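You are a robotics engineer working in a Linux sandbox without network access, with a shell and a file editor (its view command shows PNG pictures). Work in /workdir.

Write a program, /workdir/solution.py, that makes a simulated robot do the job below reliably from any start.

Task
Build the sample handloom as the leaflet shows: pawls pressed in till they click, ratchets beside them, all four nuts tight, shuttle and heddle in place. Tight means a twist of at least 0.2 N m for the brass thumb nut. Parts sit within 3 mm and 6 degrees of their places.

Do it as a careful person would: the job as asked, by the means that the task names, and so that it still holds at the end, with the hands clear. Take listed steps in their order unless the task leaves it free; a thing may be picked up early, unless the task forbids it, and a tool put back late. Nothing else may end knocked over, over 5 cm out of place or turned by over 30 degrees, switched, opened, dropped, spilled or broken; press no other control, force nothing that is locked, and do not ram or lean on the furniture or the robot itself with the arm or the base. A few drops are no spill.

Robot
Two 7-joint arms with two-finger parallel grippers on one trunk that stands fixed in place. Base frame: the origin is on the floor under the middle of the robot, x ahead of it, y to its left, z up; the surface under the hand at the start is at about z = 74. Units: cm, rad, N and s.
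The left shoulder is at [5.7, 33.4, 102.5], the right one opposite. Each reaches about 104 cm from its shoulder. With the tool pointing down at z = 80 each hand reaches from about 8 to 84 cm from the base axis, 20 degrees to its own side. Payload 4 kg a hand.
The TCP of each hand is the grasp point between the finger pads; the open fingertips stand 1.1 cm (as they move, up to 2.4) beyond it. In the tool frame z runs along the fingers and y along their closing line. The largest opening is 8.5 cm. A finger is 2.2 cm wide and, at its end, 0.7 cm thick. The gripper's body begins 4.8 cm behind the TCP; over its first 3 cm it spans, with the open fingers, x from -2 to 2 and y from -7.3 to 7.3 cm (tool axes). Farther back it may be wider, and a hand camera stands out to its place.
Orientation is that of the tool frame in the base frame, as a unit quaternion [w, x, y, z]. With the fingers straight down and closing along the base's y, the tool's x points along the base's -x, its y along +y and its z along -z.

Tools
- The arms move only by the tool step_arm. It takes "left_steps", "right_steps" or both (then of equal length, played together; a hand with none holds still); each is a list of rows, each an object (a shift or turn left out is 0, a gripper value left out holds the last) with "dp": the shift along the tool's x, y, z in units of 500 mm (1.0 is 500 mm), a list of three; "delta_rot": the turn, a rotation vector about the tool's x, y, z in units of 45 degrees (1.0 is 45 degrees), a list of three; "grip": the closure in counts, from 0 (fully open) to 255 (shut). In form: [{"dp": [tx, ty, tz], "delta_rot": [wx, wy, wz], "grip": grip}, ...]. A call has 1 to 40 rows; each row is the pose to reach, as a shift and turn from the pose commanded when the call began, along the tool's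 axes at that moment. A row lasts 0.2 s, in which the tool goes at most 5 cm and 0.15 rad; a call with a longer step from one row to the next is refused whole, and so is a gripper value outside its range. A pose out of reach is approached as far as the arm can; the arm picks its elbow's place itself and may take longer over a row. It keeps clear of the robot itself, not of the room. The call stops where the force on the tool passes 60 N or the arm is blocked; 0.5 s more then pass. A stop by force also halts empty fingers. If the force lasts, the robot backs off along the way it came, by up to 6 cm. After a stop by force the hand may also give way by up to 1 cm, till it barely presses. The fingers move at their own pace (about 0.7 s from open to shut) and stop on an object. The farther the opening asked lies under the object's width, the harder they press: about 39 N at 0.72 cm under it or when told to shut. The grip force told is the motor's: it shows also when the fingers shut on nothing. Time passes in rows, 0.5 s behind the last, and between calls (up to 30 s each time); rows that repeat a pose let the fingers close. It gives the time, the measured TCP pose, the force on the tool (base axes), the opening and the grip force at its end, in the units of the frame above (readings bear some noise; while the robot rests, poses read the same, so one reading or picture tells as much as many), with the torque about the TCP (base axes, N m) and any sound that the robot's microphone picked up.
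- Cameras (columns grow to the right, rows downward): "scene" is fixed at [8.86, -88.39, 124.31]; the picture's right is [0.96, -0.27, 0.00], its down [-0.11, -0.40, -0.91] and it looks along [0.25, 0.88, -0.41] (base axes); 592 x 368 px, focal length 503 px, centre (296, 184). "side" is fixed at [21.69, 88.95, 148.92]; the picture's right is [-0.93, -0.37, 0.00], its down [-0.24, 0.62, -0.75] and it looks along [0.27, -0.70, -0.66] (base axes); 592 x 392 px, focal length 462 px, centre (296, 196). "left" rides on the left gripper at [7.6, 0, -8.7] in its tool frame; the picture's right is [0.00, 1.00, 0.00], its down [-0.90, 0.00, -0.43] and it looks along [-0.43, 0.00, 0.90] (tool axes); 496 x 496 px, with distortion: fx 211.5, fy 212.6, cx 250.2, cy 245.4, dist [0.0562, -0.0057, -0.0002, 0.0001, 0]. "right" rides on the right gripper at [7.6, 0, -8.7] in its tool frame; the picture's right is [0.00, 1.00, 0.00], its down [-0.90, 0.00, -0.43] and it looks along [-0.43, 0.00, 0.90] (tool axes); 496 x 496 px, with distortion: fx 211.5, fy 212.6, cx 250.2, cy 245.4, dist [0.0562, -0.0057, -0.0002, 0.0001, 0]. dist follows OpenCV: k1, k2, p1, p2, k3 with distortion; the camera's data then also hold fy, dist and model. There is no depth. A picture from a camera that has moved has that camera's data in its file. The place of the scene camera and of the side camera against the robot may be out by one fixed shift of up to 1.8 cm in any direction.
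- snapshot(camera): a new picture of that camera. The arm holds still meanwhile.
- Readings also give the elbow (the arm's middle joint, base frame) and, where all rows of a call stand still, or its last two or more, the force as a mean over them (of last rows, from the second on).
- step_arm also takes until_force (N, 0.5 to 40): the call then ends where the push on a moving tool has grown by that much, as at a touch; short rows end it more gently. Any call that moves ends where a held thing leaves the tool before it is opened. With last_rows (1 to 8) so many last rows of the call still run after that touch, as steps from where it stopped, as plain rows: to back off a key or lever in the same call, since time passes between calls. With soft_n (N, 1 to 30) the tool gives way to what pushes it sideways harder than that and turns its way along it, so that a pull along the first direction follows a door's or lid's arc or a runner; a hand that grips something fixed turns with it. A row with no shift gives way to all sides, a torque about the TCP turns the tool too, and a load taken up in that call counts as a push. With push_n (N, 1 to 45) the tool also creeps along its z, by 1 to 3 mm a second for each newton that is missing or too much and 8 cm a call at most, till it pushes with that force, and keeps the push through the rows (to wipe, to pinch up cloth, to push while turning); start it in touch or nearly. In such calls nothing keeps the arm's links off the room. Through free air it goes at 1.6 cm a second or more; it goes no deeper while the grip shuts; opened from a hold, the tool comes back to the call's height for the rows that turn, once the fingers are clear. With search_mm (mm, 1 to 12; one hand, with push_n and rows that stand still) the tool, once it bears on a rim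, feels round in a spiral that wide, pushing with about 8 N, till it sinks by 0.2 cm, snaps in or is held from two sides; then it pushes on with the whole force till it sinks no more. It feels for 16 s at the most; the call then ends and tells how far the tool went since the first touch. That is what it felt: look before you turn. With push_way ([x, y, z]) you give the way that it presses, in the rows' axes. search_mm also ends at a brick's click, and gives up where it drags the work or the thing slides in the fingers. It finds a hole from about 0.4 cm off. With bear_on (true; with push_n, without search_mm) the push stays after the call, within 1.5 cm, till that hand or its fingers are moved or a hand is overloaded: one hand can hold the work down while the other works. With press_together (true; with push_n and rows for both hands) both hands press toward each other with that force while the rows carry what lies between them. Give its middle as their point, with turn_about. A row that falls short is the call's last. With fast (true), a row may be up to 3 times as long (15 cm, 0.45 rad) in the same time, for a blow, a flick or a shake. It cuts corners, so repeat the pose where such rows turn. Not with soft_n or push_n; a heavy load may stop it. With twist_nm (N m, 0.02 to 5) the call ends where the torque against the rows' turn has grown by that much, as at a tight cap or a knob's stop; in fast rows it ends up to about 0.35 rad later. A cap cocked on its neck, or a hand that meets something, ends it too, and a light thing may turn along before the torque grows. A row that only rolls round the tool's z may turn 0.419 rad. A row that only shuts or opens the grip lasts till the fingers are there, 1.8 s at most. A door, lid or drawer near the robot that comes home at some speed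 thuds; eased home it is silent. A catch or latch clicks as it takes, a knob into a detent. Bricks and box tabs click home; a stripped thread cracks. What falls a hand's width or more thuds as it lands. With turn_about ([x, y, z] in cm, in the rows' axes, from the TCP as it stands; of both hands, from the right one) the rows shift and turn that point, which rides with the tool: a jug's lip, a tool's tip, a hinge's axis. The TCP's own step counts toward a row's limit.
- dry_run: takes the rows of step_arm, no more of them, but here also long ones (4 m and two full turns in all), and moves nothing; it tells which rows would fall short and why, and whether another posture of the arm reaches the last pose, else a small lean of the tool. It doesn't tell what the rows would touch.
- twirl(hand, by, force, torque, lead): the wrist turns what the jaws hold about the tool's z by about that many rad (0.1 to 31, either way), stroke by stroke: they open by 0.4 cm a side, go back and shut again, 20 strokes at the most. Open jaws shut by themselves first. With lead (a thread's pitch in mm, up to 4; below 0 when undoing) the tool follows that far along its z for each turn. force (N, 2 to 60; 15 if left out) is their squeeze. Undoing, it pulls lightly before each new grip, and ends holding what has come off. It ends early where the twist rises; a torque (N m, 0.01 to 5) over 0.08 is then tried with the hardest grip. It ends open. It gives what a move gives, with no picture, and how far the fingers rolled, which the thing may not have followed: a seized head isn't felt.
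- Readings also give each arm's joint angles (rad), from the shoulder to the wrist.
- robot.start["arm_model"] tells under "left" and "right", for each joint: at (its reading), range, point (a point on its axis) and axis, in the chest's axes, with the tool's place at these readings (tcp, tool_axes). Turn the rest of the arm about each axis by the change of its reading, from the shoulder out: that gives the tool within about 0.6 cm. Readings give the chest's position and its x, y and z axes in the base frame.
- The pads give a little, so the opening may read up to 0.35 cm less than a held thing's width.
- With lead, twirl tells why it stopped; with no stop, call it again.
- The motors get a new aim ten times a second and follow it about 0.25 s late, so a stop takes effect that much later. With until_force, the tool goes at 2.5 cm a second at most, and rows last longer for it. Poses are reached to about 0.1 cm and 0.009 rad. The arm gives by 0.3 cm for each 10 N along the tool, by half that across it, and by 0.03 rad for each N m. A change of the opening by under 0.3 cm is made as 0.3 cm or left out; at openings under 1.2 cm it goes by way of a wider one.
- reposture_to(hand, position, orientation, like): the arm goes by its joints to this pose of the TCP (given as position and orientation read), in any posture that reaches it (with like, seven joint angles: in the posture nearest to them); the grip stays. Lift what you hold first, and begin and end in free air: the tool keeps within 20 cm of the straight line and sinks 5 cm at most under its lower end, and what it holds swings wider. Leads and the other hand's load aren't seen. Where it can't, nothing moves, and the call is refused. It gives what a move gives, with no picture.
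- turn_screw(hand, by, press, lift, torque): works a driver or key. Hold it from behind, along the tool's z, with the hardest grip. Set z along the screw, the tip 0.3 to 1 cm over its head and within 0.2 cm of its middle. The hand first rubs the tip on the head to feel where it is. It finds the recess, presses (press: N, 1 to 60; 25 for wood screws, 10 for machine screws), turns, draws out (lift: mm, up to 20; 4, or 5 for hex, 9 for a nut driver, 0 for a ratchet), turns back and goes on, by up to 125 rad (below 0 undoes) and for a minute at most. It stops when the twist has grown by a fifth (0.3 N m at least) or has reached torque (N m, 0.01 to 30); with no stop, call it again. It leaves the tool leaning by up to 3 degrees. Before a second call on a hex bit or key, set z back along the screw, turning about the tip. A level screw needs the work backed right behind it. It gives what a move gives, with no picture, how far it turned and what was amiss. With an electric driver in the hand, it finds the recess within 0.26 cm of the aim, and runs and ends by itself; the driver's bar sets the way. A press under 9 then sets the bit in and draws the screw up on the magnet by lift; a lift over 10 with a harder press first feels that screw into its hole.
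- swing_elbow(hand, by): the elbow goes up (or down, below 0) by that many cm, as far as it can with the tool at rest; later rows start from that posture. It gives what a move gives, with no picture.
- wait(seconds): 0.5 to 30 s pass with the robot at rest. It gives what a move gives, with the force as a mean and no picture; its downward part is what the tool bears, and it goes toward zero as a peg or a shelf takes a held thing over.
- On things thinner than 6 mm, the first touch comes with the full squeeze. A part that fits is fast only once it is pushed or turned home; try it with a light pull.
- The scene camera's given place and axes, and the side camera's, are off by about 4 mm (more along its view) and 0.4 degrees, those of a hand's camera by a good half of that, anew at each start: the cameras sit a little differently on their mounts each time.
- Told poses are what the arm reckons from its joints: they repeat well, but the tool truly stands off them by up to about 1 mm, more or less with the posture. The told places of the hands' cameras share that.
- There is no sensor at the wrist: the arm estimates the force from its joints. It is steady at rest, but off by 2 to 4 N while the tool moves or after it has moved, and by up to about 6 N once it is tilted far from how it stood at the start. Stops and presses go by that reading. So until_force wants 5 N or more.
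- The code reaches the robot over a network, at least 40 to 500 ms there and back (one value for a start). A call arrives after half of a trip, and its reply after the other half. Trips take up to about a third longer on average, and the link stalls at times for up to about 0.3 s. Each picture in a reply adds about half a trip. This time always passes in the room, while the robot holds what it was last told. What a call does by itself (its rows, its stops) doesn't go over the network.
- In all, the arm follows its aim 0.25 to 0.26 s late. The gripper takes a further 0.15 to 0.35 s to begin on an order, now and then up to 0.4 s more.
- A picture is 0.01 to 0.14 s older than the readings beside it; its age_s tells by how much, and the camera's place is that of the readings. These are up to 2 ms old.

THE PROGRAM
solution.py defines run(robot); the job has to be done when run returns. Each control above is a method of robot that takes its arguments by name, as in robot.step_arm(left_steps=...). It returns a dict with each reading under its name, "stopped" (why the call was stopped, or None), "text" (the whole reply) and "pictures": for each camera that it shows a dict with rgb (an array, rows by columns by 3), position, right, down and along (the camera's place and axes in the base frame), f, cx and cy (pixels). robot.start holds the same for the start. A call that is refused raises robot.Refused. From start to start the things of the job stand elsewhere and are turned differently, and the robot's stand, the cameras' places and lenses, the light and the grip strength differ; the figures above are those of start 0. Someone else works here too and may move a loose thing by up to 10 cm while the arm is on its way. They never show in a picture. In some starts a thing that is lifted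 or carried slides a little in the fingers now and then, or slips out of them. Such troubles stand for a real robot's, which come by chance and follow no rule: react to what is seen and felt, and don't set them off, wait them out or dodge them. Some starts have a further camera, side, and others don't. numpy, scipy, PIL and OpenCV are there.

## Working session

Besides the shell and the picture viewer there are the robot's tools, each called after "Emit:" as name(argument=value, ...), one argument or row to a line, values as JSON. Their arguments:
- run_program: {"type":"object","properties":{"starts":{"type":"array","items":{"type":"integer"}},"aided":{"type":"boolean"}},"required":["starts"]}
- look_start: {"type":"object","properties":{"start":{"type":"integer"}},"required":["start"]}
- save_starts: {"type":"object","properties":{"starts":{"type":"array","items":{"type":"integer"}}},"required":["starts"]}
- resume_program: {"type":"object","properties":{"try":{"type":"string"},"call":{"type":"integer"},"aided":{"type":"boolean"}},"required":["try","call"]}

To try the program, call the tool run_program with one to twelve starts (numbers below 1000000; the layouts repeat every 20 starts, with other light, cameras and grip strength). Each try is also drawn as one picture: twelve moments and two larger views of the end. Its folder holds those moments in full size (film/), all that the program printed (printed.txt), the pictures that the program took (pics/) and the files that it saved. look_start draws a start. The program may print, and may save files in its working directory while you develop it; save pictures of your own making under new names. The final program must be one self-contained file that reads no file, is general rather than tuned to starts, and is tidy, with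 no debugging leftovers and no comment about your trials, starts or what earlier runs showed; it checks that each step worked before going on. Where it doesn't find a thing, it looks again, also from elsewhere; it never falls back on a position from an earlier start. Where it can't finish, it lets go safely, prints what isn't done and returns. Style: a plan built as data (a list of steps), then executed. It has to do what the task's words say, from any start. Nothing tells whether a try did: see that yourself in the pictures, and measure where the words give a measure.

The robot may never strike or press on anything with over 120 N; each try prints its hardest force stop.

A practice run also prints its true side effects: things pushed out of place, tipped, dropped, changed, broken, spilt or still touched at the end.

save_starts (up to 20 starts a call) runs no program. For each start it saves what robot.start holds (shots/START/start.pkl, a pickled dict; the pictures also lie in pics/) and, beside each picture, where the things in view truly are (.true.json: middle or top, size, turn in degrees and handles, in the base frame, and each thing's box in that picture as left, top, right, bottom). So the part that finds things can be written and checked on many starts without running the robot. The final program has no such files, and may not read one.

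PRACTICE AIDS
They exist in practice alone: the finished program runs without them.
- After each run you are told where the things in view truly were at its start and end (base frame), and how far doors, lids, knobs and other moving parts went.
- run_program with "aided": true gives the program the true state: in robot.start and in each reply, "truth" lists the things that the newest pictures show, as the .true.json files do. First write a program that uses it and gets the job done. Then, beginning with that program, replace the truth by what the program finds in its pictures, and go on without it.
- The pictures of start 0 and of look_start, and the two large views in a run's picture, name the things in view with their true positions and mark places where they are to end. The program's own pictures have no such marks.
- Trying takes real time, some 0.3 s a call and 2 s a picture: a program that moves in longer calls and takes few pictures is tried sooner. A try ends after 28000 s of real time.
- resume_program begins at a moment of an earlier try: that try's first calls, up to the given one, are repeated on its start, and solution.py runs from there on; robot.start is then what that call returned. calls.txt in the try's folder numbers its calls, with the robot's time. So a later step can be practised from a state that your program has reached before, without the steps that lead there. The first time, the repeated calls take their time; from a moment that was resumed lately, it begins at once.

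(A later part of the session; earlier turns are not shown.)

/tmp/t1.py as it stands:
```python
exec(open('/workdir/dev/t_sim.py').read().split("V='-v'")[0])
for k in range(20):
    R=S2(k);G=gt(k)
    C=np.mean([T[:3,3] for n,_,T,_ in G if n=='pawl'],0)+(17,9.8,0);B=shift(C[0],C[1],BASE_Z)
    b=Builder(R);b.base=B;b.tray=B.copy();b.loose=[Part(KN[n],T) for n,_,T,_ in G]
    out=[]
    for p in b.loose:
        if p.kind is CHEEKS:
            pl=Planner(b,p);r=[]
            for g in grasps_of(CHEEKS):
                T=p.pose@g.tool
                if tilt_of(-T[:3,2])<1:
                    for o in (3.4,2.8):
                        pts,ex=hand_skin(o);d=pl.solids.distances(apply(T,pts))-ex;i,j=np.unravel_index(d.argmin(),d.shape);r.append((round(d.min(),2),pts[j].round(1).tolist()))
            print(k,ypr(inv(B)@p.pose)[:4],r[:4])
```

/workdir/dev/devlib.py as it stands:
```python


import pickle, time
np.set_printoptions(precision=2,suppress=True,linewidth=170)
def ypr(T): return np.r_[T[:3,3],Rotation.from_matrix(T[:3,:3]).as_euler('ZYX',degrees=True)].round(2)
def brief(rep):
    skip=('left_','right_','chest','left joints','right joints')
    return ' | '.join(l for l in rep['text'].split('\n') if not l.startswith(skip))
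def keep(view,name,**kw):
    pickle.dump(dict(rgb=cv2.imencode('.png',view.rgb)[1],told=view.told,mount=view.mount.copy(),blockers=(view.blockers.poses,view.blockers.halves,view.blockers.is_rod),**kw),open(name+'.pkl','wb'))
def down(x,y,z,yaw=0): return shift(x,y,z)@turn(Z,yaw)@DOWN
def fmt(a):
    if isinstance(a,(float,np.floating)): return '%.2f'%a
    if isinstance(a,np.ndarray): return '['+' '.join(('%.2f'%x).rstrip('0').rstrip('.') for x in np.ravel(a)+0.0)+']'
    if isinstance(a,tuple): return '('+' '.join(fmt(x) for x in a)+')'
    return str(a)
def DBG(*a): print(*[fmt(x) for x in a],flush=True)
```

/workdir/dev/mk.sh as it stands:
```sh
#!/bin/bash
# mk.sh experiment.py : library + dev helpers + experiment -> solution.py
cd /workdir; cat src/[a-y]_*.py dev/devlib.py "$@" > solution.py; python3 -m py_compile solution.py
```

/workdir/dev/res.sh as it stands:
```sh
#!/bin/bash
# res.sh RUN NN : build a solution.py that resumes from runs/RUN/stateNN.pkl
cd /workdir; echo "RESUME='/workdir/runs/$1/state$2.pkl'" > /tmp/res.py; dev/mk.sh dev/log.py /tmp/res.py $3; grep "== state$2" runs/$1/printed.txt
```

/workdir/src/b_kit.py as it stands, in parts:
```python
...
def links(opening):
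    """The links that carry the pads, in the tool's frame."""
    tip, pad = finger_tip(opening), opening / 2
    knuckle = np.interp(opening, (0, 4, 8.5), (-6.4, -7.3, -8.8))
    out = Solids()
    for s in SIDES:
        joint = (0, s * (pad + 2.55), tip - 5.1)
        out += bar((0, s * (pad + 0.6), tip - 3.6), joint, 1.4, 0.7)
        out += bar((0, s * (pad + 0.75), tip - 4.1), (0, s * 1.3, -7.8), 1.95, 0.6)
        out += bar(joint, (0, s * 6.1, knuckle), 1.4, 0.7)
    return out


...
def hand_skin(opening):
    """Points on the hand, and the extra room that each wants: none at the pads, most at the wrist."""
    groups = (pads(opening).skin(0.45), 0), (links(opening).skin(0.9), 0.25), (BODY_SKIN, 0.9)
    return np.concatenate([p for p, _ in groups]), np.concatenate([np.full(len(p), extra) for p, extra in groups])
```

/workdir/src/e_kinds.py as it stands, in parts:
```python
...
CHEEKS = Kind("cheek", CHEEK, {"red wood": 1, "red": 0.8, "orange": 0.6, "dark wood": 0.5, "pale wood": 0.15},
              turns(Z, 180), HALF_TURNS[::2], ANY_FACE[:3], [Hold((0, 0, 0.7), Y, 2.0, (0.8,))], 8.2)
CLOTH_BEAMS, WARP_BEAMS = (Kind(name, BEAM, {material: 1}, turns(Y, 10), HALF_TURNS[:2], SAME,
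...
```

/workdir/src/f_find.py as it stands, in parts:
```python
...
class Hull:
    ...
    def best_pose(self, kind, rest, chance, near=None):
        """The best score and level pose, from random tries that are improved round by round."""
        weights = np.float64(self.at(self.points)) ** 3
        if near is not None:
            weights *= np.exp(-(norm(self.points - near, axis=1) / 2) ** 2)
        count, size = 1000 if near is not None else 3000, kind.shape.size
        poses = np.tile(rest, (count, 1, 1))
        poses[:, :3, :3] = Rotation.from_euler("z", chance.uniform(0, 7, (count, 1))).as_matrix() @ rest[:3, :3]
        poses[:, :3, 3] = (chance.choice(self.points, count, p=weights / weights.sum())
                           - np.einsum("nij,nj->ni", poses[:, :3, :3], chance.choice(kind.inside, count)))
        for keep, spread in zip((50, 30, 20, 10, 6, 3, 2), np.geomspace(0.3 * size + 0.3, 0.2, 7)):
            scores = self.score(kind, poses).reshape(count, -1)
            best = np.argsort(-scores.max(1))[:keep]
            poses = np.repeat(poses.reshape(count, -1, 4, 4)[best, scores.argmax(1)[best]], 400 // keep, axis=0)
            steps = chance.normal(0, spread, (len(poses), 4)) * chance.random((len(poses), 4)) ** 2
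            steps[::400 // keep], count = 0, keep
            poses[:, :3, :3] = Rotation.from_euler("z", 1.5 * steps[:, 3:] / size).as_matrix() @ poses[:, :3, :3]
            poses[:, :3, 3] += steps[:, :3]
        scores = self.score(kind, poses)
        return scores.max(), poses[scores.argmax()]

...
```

```bash
cd /workdir; sed -i 's/\[Hold((0, 0, 0.7), Y, 2.0, (0.8,))\], 8.2)/[Hold((0, 0, 1.5), Y, 2.0, (1.4, 0.8, 0.3))], 8.2)/' src/e_kinds.py; (timeout 550 python3 dev/t_sim.py 7 0 2 5 8 10 > /tmp/a.txt 2>&1 &) ; timeout 550 python3 dev/t_sim.py 1 3 12 15 16 19 > /tmp/b.txt 2>&1; sleep 5; cat /tmp/a.txt /tmp/b.txt
```

```text
7 [44.5  2.3] t350 cpu36 {'rep': 0, 'pic': 85, 'short': 0} bp:L0.5 fp:L0.5 lc:L0.1 ['right cheek: no hand can take the cheek as it lies', 'right cheek: no hand can take the cheek as it lies', 'right cheek: no hand can take the cheek as it lies', 'right cheek: no hand can take the cheek as it lies']
0 [44.5  7.3] t349 cpu133 {'rep': 0, 'pic': 85, 'short': 0} bp:L0.5 fp:R0.1 lc:R0.4 ['right cheek: no hand can take the cheek as it lies', 'right cheek: no hand can take the cheek as it lies', 'right cheek: no hand can take the cheek as it lies', 'right cheek: no hand can take the cheek as it lies']
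2 [64.5  7.3] t367 cpu68 {'rep': 0, 'pic': 87, 'short': 0} shift[-2.7 -1.5] 69.5 bp:R0.1 fp:R0.1 lc:L0.1 ['right cheek: no hand can take the cheek as it lies', 'right cheek: no hand can take the cheek as it lies', 'right cheek: no hand can take the cheek as it lies', 'right cheek: no hand can take the cheek as it lies']
5 [64.5  2.3] t360 cpu77 {'rep': 0, 'pic': 85, 'short': 0} bp:R0.2 fp:R0.1 lc:L0.1 ['right cheek: no hand can take the cheek as it lies', 'right cheek: no hand can take the cheek as it lies', 'right cheek: no hand can take the cheek as it lies', 'right cheek: no hand can take the cheek as it lies']
8 [64.5 -2.7] t556 cpu49 {'rep': 0, 'pic': 85, 'short': 0} bp:R0.1 fp:R0.1 lc:L0.1 ['right cheek: no hand can take the cheek as it lies', 'right cheek: no hand can take the cheek as it lies', 'right cheek: no hand can take the cheek as it lies', 'right cheek: no hand can take the cheek as it lies']
10 [64.5  2.3] t358 cpu84 {'rep': 0, 'pic': 85, 'short': 0} bp:R0.2 fp:R0.1 lc:L0.1 ['right cheek: no hand can take the cheek as it lies', 'right cheek: no hand can take the cheek as it lies', 'right cheek: no hand can take the cheek as it lies', 'right cheek: no hand can take the cheek as it lies']
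1 [44.5 -2.7] t465 cpu49 {'rep': 2, 'pic': 85, 'short': 0} bp:L0.5 fp:L0.5 lc:L0.1 ['right cheek: no hand can take the cheek as it lies', 'right cheek: no hand can take the cheek as it lies', 'right cheek: no hand can take the cheek as it lies', 'right cheek: no hand can take the cheek as it lies']
3 [49.5  2.3] t356 cpu57 {'rep': 0, 'pic': 85, 'short': 0} bp:L0.5 fp:R0.1 lc:R0.1 ['right cheek: no hand can take the cheek as it lies', 'right cheek: no hand can take the cheek as it lies', 'right cheek: no hand can take the cheek as it lies', 'right cheek: no hand can take the cheek as it lies']
12 [59.5  2.3] t363 cpu98 {'rep': 1, 'pic': 85, 'short': 0} bp:R0.1 fp:R0.1 lc:L0.0 ['right cheek: no hand can take the cheek as it lies', 'right cheek: no hand can take the cheek as it lies', 'right cheek: no hand can take the cheek as it lies', 'right cheek: no hand can take the cheek as it lies']
15 [64.5 12.3] t341 cpu140 {'rep': 0, 'pic': 87, 'short': 0} shift[-2.7  2.5] 70.6 bp:L0.8 fp:L0.1 lc:L0.1 ['right cheek: no hand can take the cheek as it lies', 'right cheek: no hand can take the cheek as it lies', 'right cheek: no hand can take the cheek as it lies', 'right cheek: no hand can take the cheek as it lies']
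16 [64.5 -7.7] t526 cpu132 {'rep': 0, 'pic': 87, 'short': 0} shift[-2.7  1.5] 69.5 bp:R0.1 fp:R0.1 lc:L0.1 ['right cheek: no hand can take the cheek as it lies', 'right cheek: no hand can take the cheek as it lies', 'right cheek: no hand can take the cheek as it lies', 'right cheek: no hand can take the cheek as it lies']
```

```bash
cd /workdir; sed -i 's/for k in range(20):/for k in (7,):/; s/r\[:4\]/r/' /tmp/t1.py; python3 /tmp/t1.py | sed 's/np.float64//g'
```

```text
7 [ 0.  17.7  0.9  0. ] [((1.24), [-0.7, -3.4, -1.2]), ((1.39), [-0.7, -3.1, -1.2]), ((1.74), [-0.7, -2.7, -0.7]), ((1.86), [-1.4, -3.1, -1.2]), ((1.75), [-1.1, -2.4, 1.5]), ((2.05), [-1.1, -2.2, 1.5]), ((1.24), [-0.7, 3.4, -1.2]), ((1.39), [-0.7, 3.1, -1.2]), ((1.74), [-0.7, 2.7, -0.7]), ((1.86), [1.4, 3.1, -1.2]), ((1.75), [-1.1, 2.4, 1.5]), ((2.05), [-1.1, 2.2, 1.5])]
7 [ 0.  22.9  0.9  0. ] [((-0.75), [1.4, -5.2, -3.2]), ((-0.49), [1.4, -4.9, -3.1]), ((-0.45), [1.4, -4.9, -2.5]), ((-0.3), [-1.4, -4.9, -3.1]), ((-0.43), [-1.4, -4.9, -2.5]), ((-0.13), [1.4, -4.6, -2.4]), ((-0.75), [-1.4, 5.2, -3.2]), ((-0.49), [-1.4, 4.9, -3.1]), ((-0.45), [-1.4, 4.9, -2.5]), ((-0.3), [-1.4, 4.9, -3.1]), ((-0.43), [-1.4, 4.9, -2.5]), ((-0.13), [-1.4, 4.6, -2.4])]
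```

```bash
cd /workdir; sed -i 's/tip - 3.6), joint, 1.4, 0.7)/tip - 3.6), joint, 1.4, 0.55)/; s/knuckle), 1.4, 0.7)/knuckle), 1.4, 0.55)/; s/(links(opening).skin(0.9), 0.25)/(links(opening).skin(0.9), 0.15)/' src/b_kit.py; python3 /tmp/t1.py | sed 's/np.float64//g' | tail -1;  python3 -m cProfile -s cumtime dev/t_sim.py 7 | head -45
```

```text
7 [ 0.  22.9  0.9  0. ] [((-0.52), [1.4, -5.1, -3.3]), ((-0.25), [1.4, -4.8, -3.2]), ((-0.21), [1.4, -4.8, -2.5]), ((-0.13), [-1.4, -4.8, -3.2]), ((-0.21), [1.4, -4.8, -2.5]), ((0.11), [1.4, -4.4, -2.5]), ((-0.52), [-1.4, 5.1, -3.3]), ((-0.25), [-1.4, 4.8, -3.2]), ((-0.21), [-1.4, 4.8, -2.5]), ((-0.13), [-1.4, 4.8, -3.2]), ((-0.21), [-1.4, 4.8, -2.5]), ((0.11), [-1.4, 4.4, -2.5])]
7 [44.5  2.3] t1353 cpu23 {'rep': 1, 'pic': 119, 'short': 0} bp:L0.5 fp:L0.5 lc:L0.1 rc:L2.9 wb:L0.5 cb:L0.7 blbb:L1.3 flbb:L2.6 brbb:R2.5 frbb:L3.9 bln:R0.1 fln:R0.5 brn:R1.2 frn:L*4.6 frn:L0.4 lhb:L0.1 rhb:L0.9 s:R0.5 h:L0.5 []
         14660704 function calls (14626805 primitive calls) in 23.725 seconds

   Ordered by: cumulative time

   ncalls  tottime  percall  cumtime  percall filename:lineno(function)
    415/1    0.008    0.000   23.728   23.728 {built-in method builtins.exec}
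        1    0.000    0.000   23.728   23.728 t_sim.py:1(<module>)
        1    0.003    0.003   23.187   23.187 i_build.py:505(run)
       18    0.009    0.001   20.573    1.143 i_build.py:371(install)
       19    0.003    0.000   13.847    0.729 i_build.py:341(attempt)
       72    0.000    0.000   11.101    0.154 i_build.py:330(choose)
       82    0.151    0.002   10.735    0.131 h_plan.py:93(best_move)
77518/61379    0.026    0.000    9.351    0.000 {built-in method builtins.min}
     3701    0.023    0.000    9.177    0.002 h_plan.py:73(easiest)
     8456    0.029    0.000    9.143    0.001 h_plan.py:63(stance)
    19824    0.900    0.000    8.937    0.000 a_geom.py:125(room)
       72    0.014    0.000    8.293    0.115 h_plan.py:120(to_seat)
       59    0.007    0.000    7.084    0.120 g_bench.py:145(look_at)
       34    0.001    0.000    6.717    0.198 i_build.py:378(<lambda>)
     8810    0.629    0.000    6.683    0.001 d_arm.py:44(solve)
      110    0.002    0.000    6.432    0.058 g_bench.py:85(travel)
   466426    6.172    0.000    6.172    0.000 {method 'reduce' of 'numpy.ufunc' objects}
    18119    0.023    0.000    5.740    0.000 a_geom.py:119(distance)
    18138    1.206    0.000    5.665    0.000 a_geom.py:110(distances)
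      111    0.010    0.000    5.172    0.047 g_bench.py:51(route)
     5270    0.006    0.000    5.172    0.001 h_plan.py:69(<genexpr>)
     3339    0.010    0.000    5.166    0.002 h_plan.py:57(crowding)
    13356    0.033    0.000    5.127    0.000 h_plan.py:60(<genexpr>)
       19    0.001    0.000    5.115    0.269 i_build.py:108(examine)
       59    0.347    0.006    4.278    0.073 g_bench.py:114(lookout)
     3721    0.016    0.000    3.899    0.001 h_plan.py:49(strain)
     4208    0.038    0.000    3.609    0.001 d_arm.py:65(posture)
    54603    0.024    0.000    3.510    0.000 {method 'max' of 'numpy.ndarray' objects}
       18    0.001    0.000    3.505    0.195 i_build.py:253(put_in)
    54603    0.014    0.000    3.486    0.000 _methods.py:41(_amax)
    32870    1.696    0.000    3.372    0.000 d_arm.py:32(forward)
     1635    0.002    0.000    2.926    0.002 {built-in method builtins.any}
     5421    0.006    0.000    2.916    0.001 g_bench.py:59(room)
       10    0.004    0.000    2.785    0.278 h_plan.py:156(to_felt)
     4275    0.003    0.000    2.446    0.001 g_bench.py:67(<genexpr>)
    39662    0.648    0.000    2.425    0.000 a_geom.py:55(rotvec_between)
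        1    0.001    0.001    2.094    2.094 i_build.py:98(survey)
   360988    2.070    0.000    2.070    0.000 {Rodrigues}
    28504    0.101    0.000    2.040    0.000 a_geom.py:60(gap)
```

```bash
cd /workdir; dev/mk.sh dev/log.py
```

```text
(no output)
```

Emit:
run_program(
  starts=[7],
)

```text
start 7: the program crashed; ended at 140 s after 63 calls; force stops 0; side effects: heddle pawl is still touched; picture: runs/016_start7/film.png
truly, at the start (base frame, cm): loom cheek middle [44.5, 20.0, 77.3], turned -90.0 degrees; heddle block middle [54.5, 36.0, 77.7], turned 90.0 degrees; loom cheek middle [44.5, 25.2, 77.3], turned -90.0 degrees; heddle block middle [63.1, 33.9, 76.7], turned 128.0 degrees; warp beam middle [41.2, -18.9, 77.2], turned -90.0 degrees; cloth beam middle [41.2, -26.6, 77.2], turned -90.0 degrees; bearing block middle [39.2, 36.2, 75.5], turned 1.0 degrees; bearing block middle [32.3, 44.0, 75.5], turned 38.0 degrees; bearing block middle [45.5, 36.0, 75.5], turned -90.0 degrees; bearing block middle [25.9, 41.7, 75.5], turned -28.0 degrees; rigid heddle middle [44.5, 30.5, 79.2], turned 0.0 degrees; orange stick shuttle middle [44.5, -33.5, 76.2], turned 0.0 degrees; ratchet pawl middle [27.5, -4.5, 78.0], turned -90.0 degrees; ratchet pawl middle [27.5, -10.5, 78.0], turned -90.0 degrees; brass thumb nut middle [33.4, -38.5, 75.6], turned -180.0 degrees; brass thumb nut middle [34.5, -44.5, 74.9], turned 76.0 degrees
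truly, at the end (base frame, cm): loom cheek middle [44.5, 20.0, 77.3], turned -90.0 degrees; heddle block middle [54.5, 36.0, 77.7], turned 90.0 degrees; loom cheek middle [44.5, 25.2, 77.3], turned -90.0 degrees; heddle block middle [63.1, 33.9, 76.7], turned 128.0 degrees; warp beam middle [41.2, -18.9, 77.2], turned -90.0 degrees; cloth beam middle [41.2, -26.6, 77.2], turned -90.0 degrees; bearing block middle [39.2, 36.2, 75.5], turned 1.0 degrees; bearing block middle [32.3, 44.0, 75.5], turned 38.0 degrees; bearing block middle [45.5, 36.0, 75.5], turned -90.0 degrees; bearing block middle [25.9, 41.7, 75.5], turned -28.0 degrees; rigid heddle middle [44.5, 30.5, 79.2], turned 0.0 degrees; orange stick shuttle middle [44.5, -33.5, 76.2], turned 0.0 degrees; ratchet pawl middle [27.5, -4.5, 78.0], turned -90.0 degrees; ratchet pawl middle [51.6, -11.8, 80.9], turned -180.0 degrees; brass thumb nut middle [33.4, -38.5, 75.6], turned -180.0 degrees; brass thumb nut middle [34.5, -44.5, 74.9], turned 76.0 degrees
95 0] 0.73
found thumb nut [58.48 -39.46 75.4 0 0 0] 0.75
found thumb nut [49.22 -40.05 75.5 0 0 0] 0.78
found thumb nut [33.58 -38.59 75.47 0 0.01 0] 0.85
    [v015 c32]
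    [v016 c34]
    [v017 c36]
    [v018 c38]
calibrated left [44.4 2.37 76.55 -0.07 0.01 0.01] [-0.01 -0.02 -0.2 -0.04 -0.06 -0.05] 0.85
    [v019 c40]
    [v020 c42]
    [v021 c44]
    [v022 c46]
    [v023 c48]
    [v024 c50]
    [v025 c52]
found heddle [44.69 30.5 79.17 90 -0.04 -0.01] 0.78
found cheek [44.71 20 77.26 179.96 0 0.02] 0.87
found cheek [44.71 25.2 77.29 -0.08 -0.05 -0.03] 0.88
found bearing block [32.47 44.05 75.49 127.87 0.02 0] 0.86
found bearing block [26.12 41.73 75.42 61.93 0.01 -0.01] 0.84
found bearing block [39.38 36.2 75.46 90.72 0 -0.01] 0.83
found bearing block [45.73 35.96 75.47 0.03 -0.43 -1.79] 0.84
found heddle block [63.31 33.86 76.67 37.93 -0.01 0.01] 0.84
found heddle block [54.71 35.98 77.68 0.47 0 0.02] 0.79
== state00 at call 52
    [v026 c54]
    [v027 c56]
examined pawl [27.69 -10.5 77.89 -90.85 0 0] 0.78 2
move back pawl left True 0.46 [27.69 -10.5 81.14 -0.85 0 180] [51.77 -11.85 81.55 -89.92 0 180] (0 0 1.70) 2.60
    [v028 c58]
  take left [27.68 -10.51 77.97 -0.47 0 0] by [-0.01 -0.01 0.08 0.38 0 0] 0.77 0.70 40
  held 1.22 [-0.03 0 -0.02 0 0.12 0]
    [v029 c63]
Traceback (most recent call last):
  File "solution.py", line 1873, in run
    _run(Counted(robot))
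    ~~~~^^^^^^^^^^^^^^^^
  File "solution.py", line 1811, in run
    builder.install(to_do[0])
    ~~~~~~~~~~~~~~~^^^^^^^^^^
  File "solution.py", line 1863, in install
    _dump(s,PLAN.index(step) if step in PLAN else 99);return _install(s,step)
                                                             ~~~~~~~~^^^^^^^^
  File "solution.py", line 1679, in install
    if self.attempt(step, part):
       ~~~~~~~~~~~~^^^^^^^^^^^^
  File "solution.py", line 1663, in attempt
    self.put_in(step, seat)
    ~~~~~~~~~~~^^^^^^^^^^^^
  File "solution.py", line 1559, in put_in
    distance, angle = self.check_hold(view)
                      ~~~~~~~~~~~~~~~^^^^^^
  File "solution.py", line 1506, in check_hold
    for jolt in SAME + jolts * (still.support < SURE):
                       ~~~~~~^~~~~~~~~~~~~~~~~~~~~~~~
TypeError: can't multiply sequence by non-int of type 'numpy.bool'
```

```bash
cd /workdir; sed -i 's/for jolt in SAME + jolts \* (still.support < SURE):/for jolt in SAME + (jolts if still.support < SURE else []):/' src/i_build.py; head -30 runs/016_start7/printed.txt | grep -v '\[v'; dev/res.sh 016_start7 00; sed -n 48,54p runs/016_start7/calls.txt | cut -c1-150
```

```text
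calibrated right [44.69 2.29 76.44 0.08 -0.01 0.03] [-0.02 0.11 0.29 0.12 0.01 -0.08] 0.78
found cloth beam [39.88 -26.63 77.05 90.08 0 -0.01] 0.74
found warp beam [39.86 -18.92 77.12 90.03 0 -0.03] 0.73
found shuttle [44.76 -33.55 76.17 90.03 -0.01 -0.02] 0.64
found pawl [27.67 -10.56 77.83 -91.25 -0.01 0] 0.74
found pawl [27.64 -4.54 77.86 -89.97 0 -0.01] 0.68
found thumb nut [34.71 -44.57 74.78 -90.05 6.95 0] 0.73
found thumb nut [58.48 -39.46 75.4 0 0 0] 0.75
found thumb nut [49.22 -40.05 75.5 0 0 0] 0.78
found thumb nut [33.58 -38.59 75.47 0 0.01 0] 0.85
calibrated left [44.4 2.37 76.55 -0.07 0.01 0.01] [-0.01 -0.02 -0.2 -0.04 -0.06 -0.05] 0.85
== state00 at call 52
48 99.8 s snapshot
49 102.7 s step_arm
50 103.1 s snapshot
51 105.6 s step_arm
52 106.0 s snapshot
53 121.0 s step_arm
54 121.4 s snapshot
```

Emit:
resume_program(
  try="016_start7",
  call=52,
)

```text
start 7: the program ran to its end; ended at 1134 s after 427 calls; force stops 0; side effects: none; picture: runs/017_start7/film.png
truly, at the start (base frame, cm): loom cheek middle [44.5, 20.0, 77.3], turned -90.0 degrees; heddle block middle [54.5, 36.0, 77.7], turned 90.0 degrees; loom cheek middle [44.5, 25.2, 77.3], turned -90.0 degrees; heddle block middle [63.1, 33.9, 76.7], turned 128.0 degrees; warp beam middle [41.2, -18.9, 77.2], turned -90.0 degrees; cloth beam middle [41.2, -26.6, 77.2], turned -90.0 degrees; bearing block middle [39.2, 36.2, 75.5], turned 1.0 degrees; bearing block middle [32.3, 44.0, 75.5], turned 38.0 degrees; bearing block middle [45.5, 36.0, 75.5], turned -90.0 degrees; bearing block middle [25.9, 41.7, 75.5], turned -28.0 degrees; rigid heddle middle [44.5, 30.5, 79.2], turned 0.0 degrees; orange stick shuttle middle [44.5, -33.5, 76.2], turned 0.0 degrees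; ratchet pawl middle [27.5, -4.5, 78.0], turned -90.0 degrees; ratchet pawl middle [27.5, -10.5, 78.0], turned -90.0 degrees; brass thumb nut middle [33.4, -38.5, 75.6], turned -180.0 degrees; brass thumb nut middle [34.5, -44.5, 74.9], turned 76.0 degrees
truly, at the end (base frame, cm): loom cheek middle [46.6, -10.5, 78.9], turned -87.0 degrees; heddle block middle [54.7, 35.2, 77.7], turned 91.0 degrees; loom cheek middle [45.3, 12.4, 78.9], turned -87.0 degrees; heddle block middle [63.1, 33.9, 76.7], turned 128.0 degrees; warp beam middle [56.0, -0.2, 81.1], turned -177.0 degrees; cloth beam middle [36.1, -1.3, 81.1], turned -177.0 degrees; bearing block middle [36.3, 11.8, 82.1], turned 93.0 degrees; bearing block middle [54.0, 12.8, 82.1], turned -87.0 degrees; bearing block middle [55.4, -10.0, 82.1], turned -86.0 degrees; bearing block middle [26.0, 40.2, 75.5], turned -27.0 degrees; rigid heddle middle [44.9, 29.5, 79.2], turned 1.0 degrees; orange stick shuttle middle [46.3, -34.5, 76.2], turned 1.0 degrees; ratchet pawl middle [39.6, -13.6, 78.3], turned -87.0 degrees; ratchet pawl middle [53.7, -12.8, 78.3], turned -177.0 degrees; brass thumb nut middle [35.3, -39.7, 75.6], turned -179.0 degrees; brass thumb nut middle [35.8, -45.7, 74.9], turned 43.0 degrees
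 4: the arm would meet the other arm; short by 3.4 cm and 0.0 rad)
    !c428 step_arm time_s: 988.6 | right hand out of reach, approached as far as the arm can: row 4 (row 4: the arm would meet the other arm; short by 3.5 cm and 0.0 rad)
front right bearing block: the right arm finds no way
    [v107 c436]
    [v108 c438]
    [v109 c440]
  base [46.09 0.9 76.38 3.26] by [0 0 -0.02] 0.71 3637
    !c443 step_arm time_s: 1037.2 | right hand out of reach, approached as far as the arm can: row 8 (row 8: the arm would meet the other arm; short by 1.1 cm and 0.0 rad)
    !c444 step_arm time_s: 1038.4 | right hand out of reach, approached as far as the arm can: row 1 (row 1: the arm would meet the other arm; short by 2.1 cm and 0.0 rad)
    !c445 step_arm time_s: 1039.6 | right hand out of reach, approached as far as the arm can: row 1 (row 1: the arm would meet the other arm; short by 3.8 cm and 0.0 rad)
    !c447 step_arm time_s: 1043.3 | right hand out of reach, approached as far as the arm can: row 4 (row 4: the arm would meet the other arm; short by 3.2 cm and 0.0 rad)
    !c451 step_arm time_s: 1050.8 | right hand out of reach, approached as far as the arm can: row 4 (row 4: the arm would meet the other arm; short by 3.3 cm and 0.0 rad)
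front right bearing block: the right arm finds no way
    [v110 c459]
    [v111 c461]
    [v112 c463]
  base [46.1 0.91 76.38 3.27] by [0.01 0.01 0.01] 0.71 3641
    !c466 step_arm time_s: 1099.2 | right hand out of reach, approached as far as the arm can: row 8 (row 8: the arm would meet the other arm; short by 1.1 cm and 0.0 rad)
    !c467 step_arm time_s: 1100.3 | right hand out of reach, approached as far as the arm can: row 1 (row 1: the arm would meet the other arm; short by 1.2 cm and 0.0 rad)
    !c468 step_arm time_s: 1101.4 | right hand out of reach, approached as far as the arm can: row 1 (row 1: the arm would meet the other arm; short by 3.8 cm and 0.0 rad)
front right bearing block: the right arm cannot change its posture
    !c470 step_arm time_s: 1103.1 | right hand out of reach, approached as far as the arm can: row 1 (row 1: the arm would meet the other arm; short by 1.0 cm and 0.0 rad)
    [v113 c474]
    [v114 c476]
    [v115 c478]
  base [46.09 0.9 76.38 3.26] by [-0.01 -0.01 -0.01] 0.72 3646
Stopped: the front right bearing block could not be put in. Not done: front right bearing block, back left nut, front left nut, back right nut, front right nut, left heddle block, right heddle block, shuttle, heddle.
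```

```bash
cd /workdir; grep -v '^    \[v' runs/017_start7/printed.txt | cut -c1-230 | head -130
```

```text
== state00 at call 52
examined pawl [27.68 -10.47 77.88 -92.55 0 0] 0.77 2
move back pawl left True 0.45 [27.68 -10.47 81.13 -2.55 0 180] [51.77 -11.85 81.55 -89.92 0 180] (0 0 1.70) 2.60
  take left [27.66 -10.5 77.93 -1.72 0 0] by [-0.02 -0.03 0.05 0.83 0 0] 0.78 0.74 40
  held 1.22 [0.06 0 0.02 0 0.11 0]
  in hand ([0 0 0 0 -0.01 -0.01] 0.74) ([-0.14 0 0.23 0 0.31 0] 0.82) 23
  base [44.69 2.34 76.4 0.06] by [0 0.05 -0.02] 0.77 234
  lowered [0.01 0.03 0.08 -0.06 -0.12 -0.09] [-4 2.6 4.4]
    !c67 step_arm time_s: 136.2 | heard: snap
  clicked True [0.04 -0.08 -0.05 -90.22 -0.37 -0.01]
  base [44.69 2.34 76.4 -0.01] by [0 0 -0.07] 0.78 227
  confirm [-0.01 -0.01 -0.02 -0.07 -0.19 -0.09] 0.87 43
back pawl: done
time 139.60 cpu 1.09
== state01 at call 70
examined pawl [27.68 -4.48 77.94 -87.51 0 -0.01] 0.77 2
move front pawl left True 0.07 [27.68 -4.48 81.19 -87.51 0 179.99] [37.62 -11.81 81.55 -90.01 0 -180] (0 0 1.70) 2.60
  take left [27.68 -4.48 77.92 -87.7 0 -0.01] by [0 0 -0.01 -0.19 0 0] 0.79 0.79 40
  held 1.22 [0 0 0.02 0 0.25 0]
  in hand ([0 0 0 0 0 0] 0.01) ([0.62 0 0.2 0 -19.2 0] 0.75) 23
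front pawl: the pawl has slid too far in the fingers
  in hand ([0 0 0 0 0.01 0] 0.56) ([-0.18 0 0.18 0 1.01 0] 0.72) 9
  set down [44.69 0.29 77.8 -89.92 0 0] -0.08
  base [45.48 1.41 76.4 -0.52] by [0.8 -0.93 -0.5] 0.23 1576
  base [46.15 1.03 76.4 3.06] by [0 0 0.02] 0.83 1606
examined pawl [44.72 0.26 77.8 -89.71 0.01 0] 0.80 2
move front pawl left True 0.08 [44.72 0.26 81.05 -89.71 0.01 -180] [39.85 -13.48 81.55 -86.94 0 180] (0 0 1.70) 2.60
  take left [44.72 0.26 77.81 -89.49 0.01 0] by [-0.01 0 0.01 0.21 0 0] 0.82 0.81 51
  held 1.22 [0.02 0 0.06 0 -0.16 0]
  in hand ([0 0 0 0 0 0] 0.66) ([-0.17 0 0.39 0 0.36 0] 0.79) 23
  base [46.14 1.04 76.4 2.97] by [-0.01 0.01 -0.1] 0.77 298
  lowered [0.02 0.07 0.8 0.11 -0.12 0.09] [-0.4 0.4 2.2]
  searched [-0.07 -0.05 -0.05 -0.05 0.68 0.44] time_s: 212.9 | the left tool went since the first touch: [-0.15, 0.04, -0.89] | stopped in row 3 (left hand): it sank and bears again, or is held from two sides; the commanded pose i
    !c109 step_arm time_s: 214.8 | heard: snap
  clicked True [0.02 0.05 -0.19 -89.97 0.44 0.51]
  base [46.11 1.06 76.4 2.83] by [-0.03 0.03 -0.14] 0.77 295
  confirm [-0.02 0.01 -0.02 0.05 -0.3 -0.05] 0.86 44
front pawl: done
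time 218.60 cpu 3.80
== state02 at call 112
examined cheek [45.3 18.95 76.98 -178.67 1.67 -179.55] 0.75 2
left cheek: no hand can take the cheek as it lies
  base [46.11 1.02 76.4 2.9] by [-0.01 -0.04 0.07] 0.85 1622
examined cheek [45.18 24.19 77.28 1.32 0.03 0.03] 0.90 2
move left cheek left True 0.37 [45.18 24.19 79.81 1.32 0.03 -179.97] [45.53 12.51 81.43 2.9 0 -180] (0 0 1.50) 2.80
  take left [45.19 24.19 77.26 1.32 0.03 0.03] by [0.01 0 -0.02 0 0 0] 0.89 0.88 208
  held 1.98 [0.1 0 0.03 0 -0.43 0]
  in hand ([0 0 0 0.02 -0.05 0.04] 0.71) ([0.02 0.01 -0.01 0.01 -0.56 0.01] 0.75) 143
  base [46.1 0.98 76.4 2.88] by [-0.01 -0.05 -0.02] 0.83 292
  lowered [0.03 0.02 -0.03 -0.27 -0.16 0.16] [-3 1.9 -0.1]
  base [46.1 1.01 76.4 2.91] by [0 0.03 0.03] 0.79 247
  confirm [-0.01 -0.04 -0.03 -0.18 -0.03 0] 0.80 194
left cheek: done
time 282.00 cpu 14.36
== state03 at call 140
examined cheek [45.29 18.98 77.28 -178.68 -0.01 -0.02] 0.91 2
move right cheek left True 0.07 [45.29 18.98 79.81 1.32 0.01 -179.98] [46.68 -10.48 81.43 2.91 0 -180] (0 0 1.50) 3.40
  take left [45.3 18.99 77.27 1.32 0.01 0.02] by [0.01 0.01 -0.01 0 0 0] 0.91 0.88 208
  held 1.98 [-0.08 0 -0.03 0 0.36 0]
  in hand ([0.01 0 0 0.06 -0.01 -0.01] 0.74) ([0.03 0 -0.01 0.03 0.04 0] 0.75) 140
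  base [46.12 0.98 76.4 2.86] by [0.02 -0.03 -0.05] 0.86 393
  lowered [-0.01 -0.05 7.7 -0.4 -0.21 0.1] [-3.8 1.4 -1.4]
  searched [0.07 0.07 -0.06 -0.18 -1.82 0.4] time_s: 319.8 | the left tool went since the first touch: [-0.02, 0.07, -6.58] | stopped in row 3 (left hand): it sank and bears again, or is held from two sides; the commanded pose is 
  base [46.14 1.02 76.4 2.91] by [0.02 0.04 0.05] 0.77 285
  confirm [0.06 -0.01 0 -0.17 -0.21 -0.93] 0.82 204
right cheek: done
time 322.90 cpu 17.60
== state04 at call 158
examined warp beam [41.4 -20.05 77.19 91.28 0 -0.01] 0.81 2
move warp beam left True 0.46 [43.4 -20 78.66 1.28 -0.01 180] [56.23 -0.47 82.59 -87.09 0 180] (0 -2 0) 4.45
  take left [41.4 -20.04 77.19 91.3 0 -0.01] by [0.01 0 0 0.01 0 0] 0.80 0.78 177
  held 3.04 [0 0.03 0.09 0 0 -0.01]
  in hand ([0 0 0 0.04 0 0] 0.61) ([-0.21 0 0.02 -0.01 1.85 0] 0.67) 103
  base [46.13 1.02 76.4 2.9] by [-0.01 0 -0.02] 0.74 379
  lowered [0.03 -0.01 0.79 0.07 0.07 0.4] [-1.6 -0.2 1.7]
  searched [-0.02 -0.31 0.08 0.15 -0.28 -1.8] time_s: 356.0 | the left tool went since the first touch: [-0.02, -0.24, -0.61] | stopped in row 3 (left hand): it sank and bears again, or is held from two sides; the commanded pose i
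  base [46.14 1.02 76.4 2.95] by [0.01 0 0.05] 0.76 475
  confirm [-0.04 0.01 -0.11 0.13 0 -0.82] 0.63 171
warp beam: done
time 359.10 cpu 18.72
== state05 at call 176
examined cloth beam [41.55 -27.74 77.18 91.26 0 -0.02] 0.80 2
examined cloth beam [41.55 -27.75 77.2 91.28 0 0] 0.79 3
found cloth beam [41.56 -27.75 77.2 91.29 0 0] 0.79
move cloth beam left True 0.64 [43.55 -27.45 78.65 1.29 0 170] [36.25 -1.49 82.59 -87.05 0 180] (0 -2 0) 4.45
  take left [41.55 -27.74 77.2 91.29 10 0] by [0.01 0.01 0 0 0 0] 0.79 0.76 171
  held 3.07 [0 0 0.04 0 0 -0.45]
  in hand ([-0.01 0 0 0.04 -0.02 0] 0.67) ([-0.18 0 -0.06 0.02 1.36 0] 0.70) 104
  base [46.13 1.03 76.4 2.83] by [-0.01 0.01 -0.11] 0.70 396
  lowered [0 -0.01 0.68 0.13 -0.35 0.69] [-0.1 0.6 -0.5]
  searched [0.12 -0.2 0.01 0.05 0.09 -0.68] time_s: 400.5 | the left tool went since the first touch: [0.13, -0.17, -0.61] | stopped in row 3 (left hand): it sank and bears again, or is held from two sides; the commanded pose is n
  base [46.15 1.03 76.4 2.93] by [0.02 0.01 0.1] 0.75 523
  confirm [0.1 0.04 -0.01 -0.09 0 -0.84] 0.68 171
cloth beam: done
time 403.50 cpu 21.15
== state06 at call 196
examined bearing block [32.45 42.72 75.43 129.75 0 0] 0.87 2
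move back left bearing block left True 1.28 [33.41 41.57 77.51 -50.25 0 -180] [53.05 12.9 84.18 -177.07 0 180] (-1.50 0 0) 3.40
  take left [32.46 42.74 75.48 129.68 0 0] by [0.01 -0.01 0.05 -0.07 0 0] 0.86 0.84 72
  held 2.05 [-0.01 0 0.03 0 -0.19 0]
  in hand ([0 0 0 -0.01 0.01 0] 0.66) ([-0.03 0 -0.07 0 1.79 0] 0.79) 48
  base [46.13 1.03 76.4 2.8] by [-0.02 0 -0.13] 0.77 414
  lowered [0.05 -0.06 3 -0.05 0.22 0.19] [-0.8 0.8 0.7]
  searched [-0.21 -0.03 0.06 0.06 0.57 -0.14] time_s: 444.0 | the left tool went since the first touch: [-0.26, 0.03, -2.92] | stopped in row 3 (left hand): it sank and bears again, or is held from two sides; the commanded pose is
  base [46.13 1.01 76.4 2.74] by [0 -0.02 -0.06] 0.73 422
  confirm [-0.11 0 -0.07 0.17 -0.49 -0.02] 0.86 63
back left bearing block: done
time 447.50 cpu 22.92
== state07 at call 214
examined bearing block [39.59 35.11 75.38 92.25 0 0] 0.88 2
move front left bearing block left True 2.44 [39.63 34.24 77.73 -87.75 -15 180] [37.46 12.11 84.45 2.74 -15 -180] (-1.50 0 0) 3.40
  take left [39.6 35.13 75.33 92.19 0 0] by [0.02 -0.01 -0.05 -0.06 0 0] 0.88 0.85 58
  held 1.98 [0.03 0 0.02 0 -0.12 0]
  in hand ([0 0 0 0.01 0.01 0] 0.70) ([-0.05 0 -0.08 0 1.61 0] 0.76) 41
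  base [46.16 1 76.4 2.88] by [0.02 -0.02 0.14] 0.72 542
  lowered [-0.1 0.07 2.72 0.23 0.4 -0.03] [-1.3 -0.1 2.2]
  searched [-0.03 0.04 1.23 -0.11 0.53 -0.08] time_s: 478.6 | the left tool went since the first touch: [-0.06, 0.01, -1.5] | stopped in row 3 (left hand): it sank and bears again, or is held from two sides; the commanded pose is 
  in hand ([-0.01 0 0 0.01 0.01 0] 0.70) ([-0.01 0 -0.17 0 2.35 0] 0.81) 41
  base [46.18 0.99 76.4 2.85] by [0.02 -0.01 -0.03] 0.70 548
  lowered [-0.05 0.08 2.71 0.02 -0.04 0.04] [-0.3 0.6 -1.2]
  searched [0.23 0.24 -0.17 -0.01 0.18 0.27] time_s: 493.7 | the left tool went since the first touch: [-0.27, -0.18, -1.41] | stopped in row 3 (left hand): it sank and bears again, or is held from two sides; the commanded pose is
  base [46.12 0.88 76.4 3.3] by [-0.07 -0.11 0.45] 0.70 531
  confirm [0.03 0.03 -0.08 -0.54 0.86 -0.12] 0.81 62
front left bearing block: done
time 496.90 cpu 24.97
== state08 at call 238
    !c241 step_arm time_s: 515.2 | right hand out of reach, approached as far as the arm can: row 8 (row 8: the arm would meet the other arm; short by 1.1 cm and 0.0 rad)
    !c242 step_arm time_s: 516.3 | right hand out of reach, approached as far as the arm can: row 1 (row 1: the arm would meet the other arm; short by 2.7 cm and 0.0 rad)
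    !c243 step_arm time_s: 517.4 | right hand out of reach, approached as far as the arm can: row 1 (row 1: the arm would meet the other arm; short by 3.9 cm and 0.0 rad)
    !c245 step_arm time_s: 523.0 | right hand out of reach, approached as far as the arm can: row 4 (row 4: the arm would meet the other arm; short by 2.4 cm and 0.0 rad)
```

View /workdir/runs/017_start7/film.png

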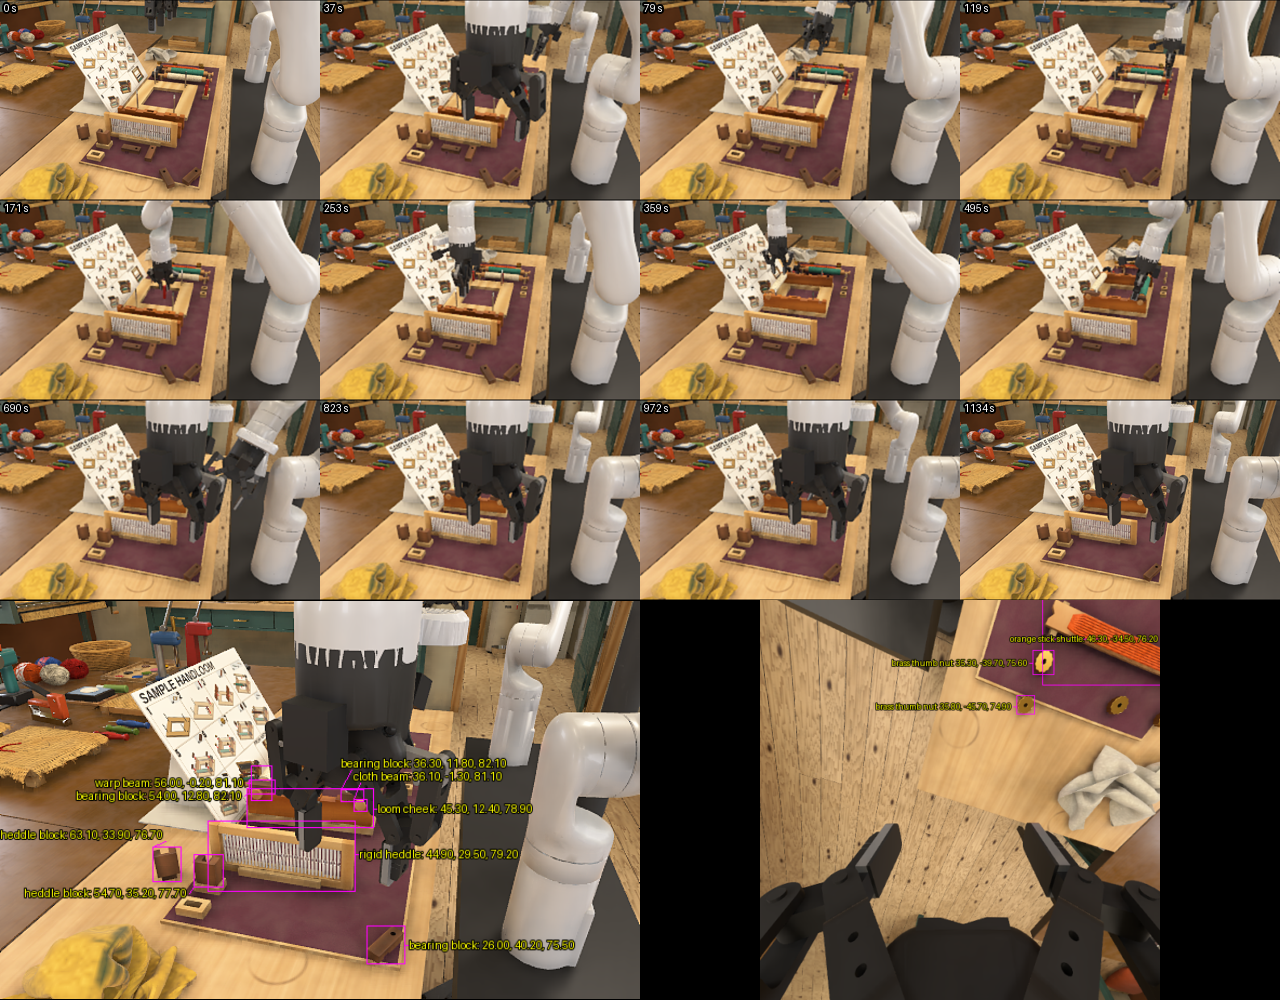

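```bash
cd /workdir; grep -v '^    \[v' runs/017_start7/printed.txt | grep -v "would meet the other" | cut -c1-230 | sed -n 126,175p; sed -n 70,84p runs/017_start7/calls.txt
```

```text
== state08 at call 238
back right bearing block: the right arm finds no way
  base [46.12 0.9 76.4 3.31] by [0 0.02 0.01] 0.73 3261
examined bearing block [45.95 35.02 75.42 1.3 0 0] 0.78 2
move back right bearing block left True 5.08 [45.94 35.53 77.31 -88.7 -15 -180] [55.74 -9.56 83.99 -86.69 -15 180] (0 0 0) 7.20
  take left [45.95 35.03 75.42 1.25 0 0] by [0 0.01 0 -0.05 0 0] 0.78 0.74 62
  held 5.79 [0 0.05 0.01 0 0 0.12]
  in hand ([0 0 0 -0.01 0 0] 0.67) ([-0.2 0 0.28 0 0.71 0] 0.85) 64
  base [46.08 0.95 76.4 3.46] by [-0.04 0.06 0.14] 0.71 561
  lowered [0.09 0.03 2.56 -0.05 -0.39 0.1] [-2.1 0.6 0.3]
  searched [-0.21 0.14 -0.35 0.03 -0.37 -0.23] time_s: 596.0 | the left tool went since the first touch: [-0.35, 0.14, -2.93] | stopped in row 3 (left hand): it sank and bears again, or is held from two sides; the commanded pose i
  base [46.07 0.94 76.4 3.34] by [-0.01 -0.01 -0.11] 0.72 555
  confirm [-0.05 0.01 0.03 -0.07 0.03 -1.42] 0.72 75
back right bearing block: done
time 599.10 cpu 28.67
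== state09 at call 279
front right bearing block: the right arm finds no way
  base [46.1 0.9 76.39 3.27] by [0.03 -0.04 -0.08] 0.71 3649
front right bearing block: the right arm finds no way
  base [46.1 0.91 76.39 3.27] by [0 0.01 0] 0.71 3634
front right bearing block: the right arm finds no way
  base [46.09 0.92 76.39 3.27] by [-0.01 0.01 0] 0.72 3625
front right bearing block: the right arm finds no way
  base [46.11 0.91 76.39 3.27] by [0.01 -0.01 0.01] 0.72 3638
front right bearing block: the right arm finds no way
  base [46.09 0.9 76.39 3.27] by [-0.01 0 0] 0.71 3644
front right bearing block: the right arm finds no way
  base [46.09 0.9 76.38 3.28] by [0 -0.01 0.01] 0.72 3644
front right bearing block: the right arm finds no way
  base [46.09 0.9 76.38 3.26] by [0 0 -0.02] 0.71 3637
front right bearing block: the right arm finds no way
  base [46.1 0.91 76.38 3.27] by [0.01 0.01 0.01] 0.71 3641
front right bearing block: the right arm cannot change its posture
  base [46.09 0.9 76.38 3.26] by [-0.01 -0.01 -0.01] 0.72 3646
Stopped: the front right bearing block could not be put in. Not done: front right bearing block, back left nut, front left nut, back right nut, front right nut, left heddle block, right heddle block, shuttle, heddle.
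70 140.0 s snapshot
71 143.8 s step_arm
72 144.2 s snapshot
73 147.3 s step_arm
74 147.8 s snapshot
75 151.2 s step_arm
76 151.7 s snapshot
77 153.0 s step_arm
78 155.3 s step_arm
79 156.9 s step_arm
80 160.2 s step_arm
81 160.5 s snapshot
82 164.4 s step_arm
83 164.9 s snapshot
84 166.2 s step_arm
```

```bash
cd /workdir; ls -l --time-style=full-iso runs/017_start7 | awk '{print $7,$9}' | grep -E "state|v026|v115|film|printed"; ls -l --time-style=full-iso solution.py; du -sh runs; df -h . | tail -1
```

```text
16:42:24.444247498 film
00:00:00.000000000 film.png
16:41:58.344246691 printed.txt
16:27:01.241144397 state00.pkl
16:27:36.504220044 state01.pkl
16:29:07.049670045 state02.pkl
16:30:14.286838267 state03.pkl
16:31:12.484205034 state04.pkl
16:31:59.309984169 state05.pkl
16:32:52.302643249 state06.pkl
16:33:56.911652655 state07.pkl
16:35:08.164234009 state08.pkl
16:36:35.686470812 state09.pkl
16:27:05.065142946 v026.pkl
16:41:58.060023773 v115.pkl
-rw-r--r-- 1 agent agent 89258 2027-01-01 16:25:36.626679885 +0000 solution.py
531M	runs
/dev/vda        252G  2.0G   80G   3% /
```

```bash
cd /workdir; python3 - <<'EOF'
import cv2,glob,numpy as np
ims=[]
for k in (0,2,15,16):
    for c in ('scene','side'):
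        f=glob.glob(f'shots/{k}/pics/*{c}.png')
        if f: ims.append(cv2.resize(cv2.imread(f[0]),(520,330)))
ims=ims[:6]
while len(ims)%3: ims.append(ims[0]*0)
cv2.imwrite('v/a.png',np.vstack([np.hstack(ims[i:i+3]) for i in range(0,len(ims),3)]))
EOF
```

```text
(no output)
```

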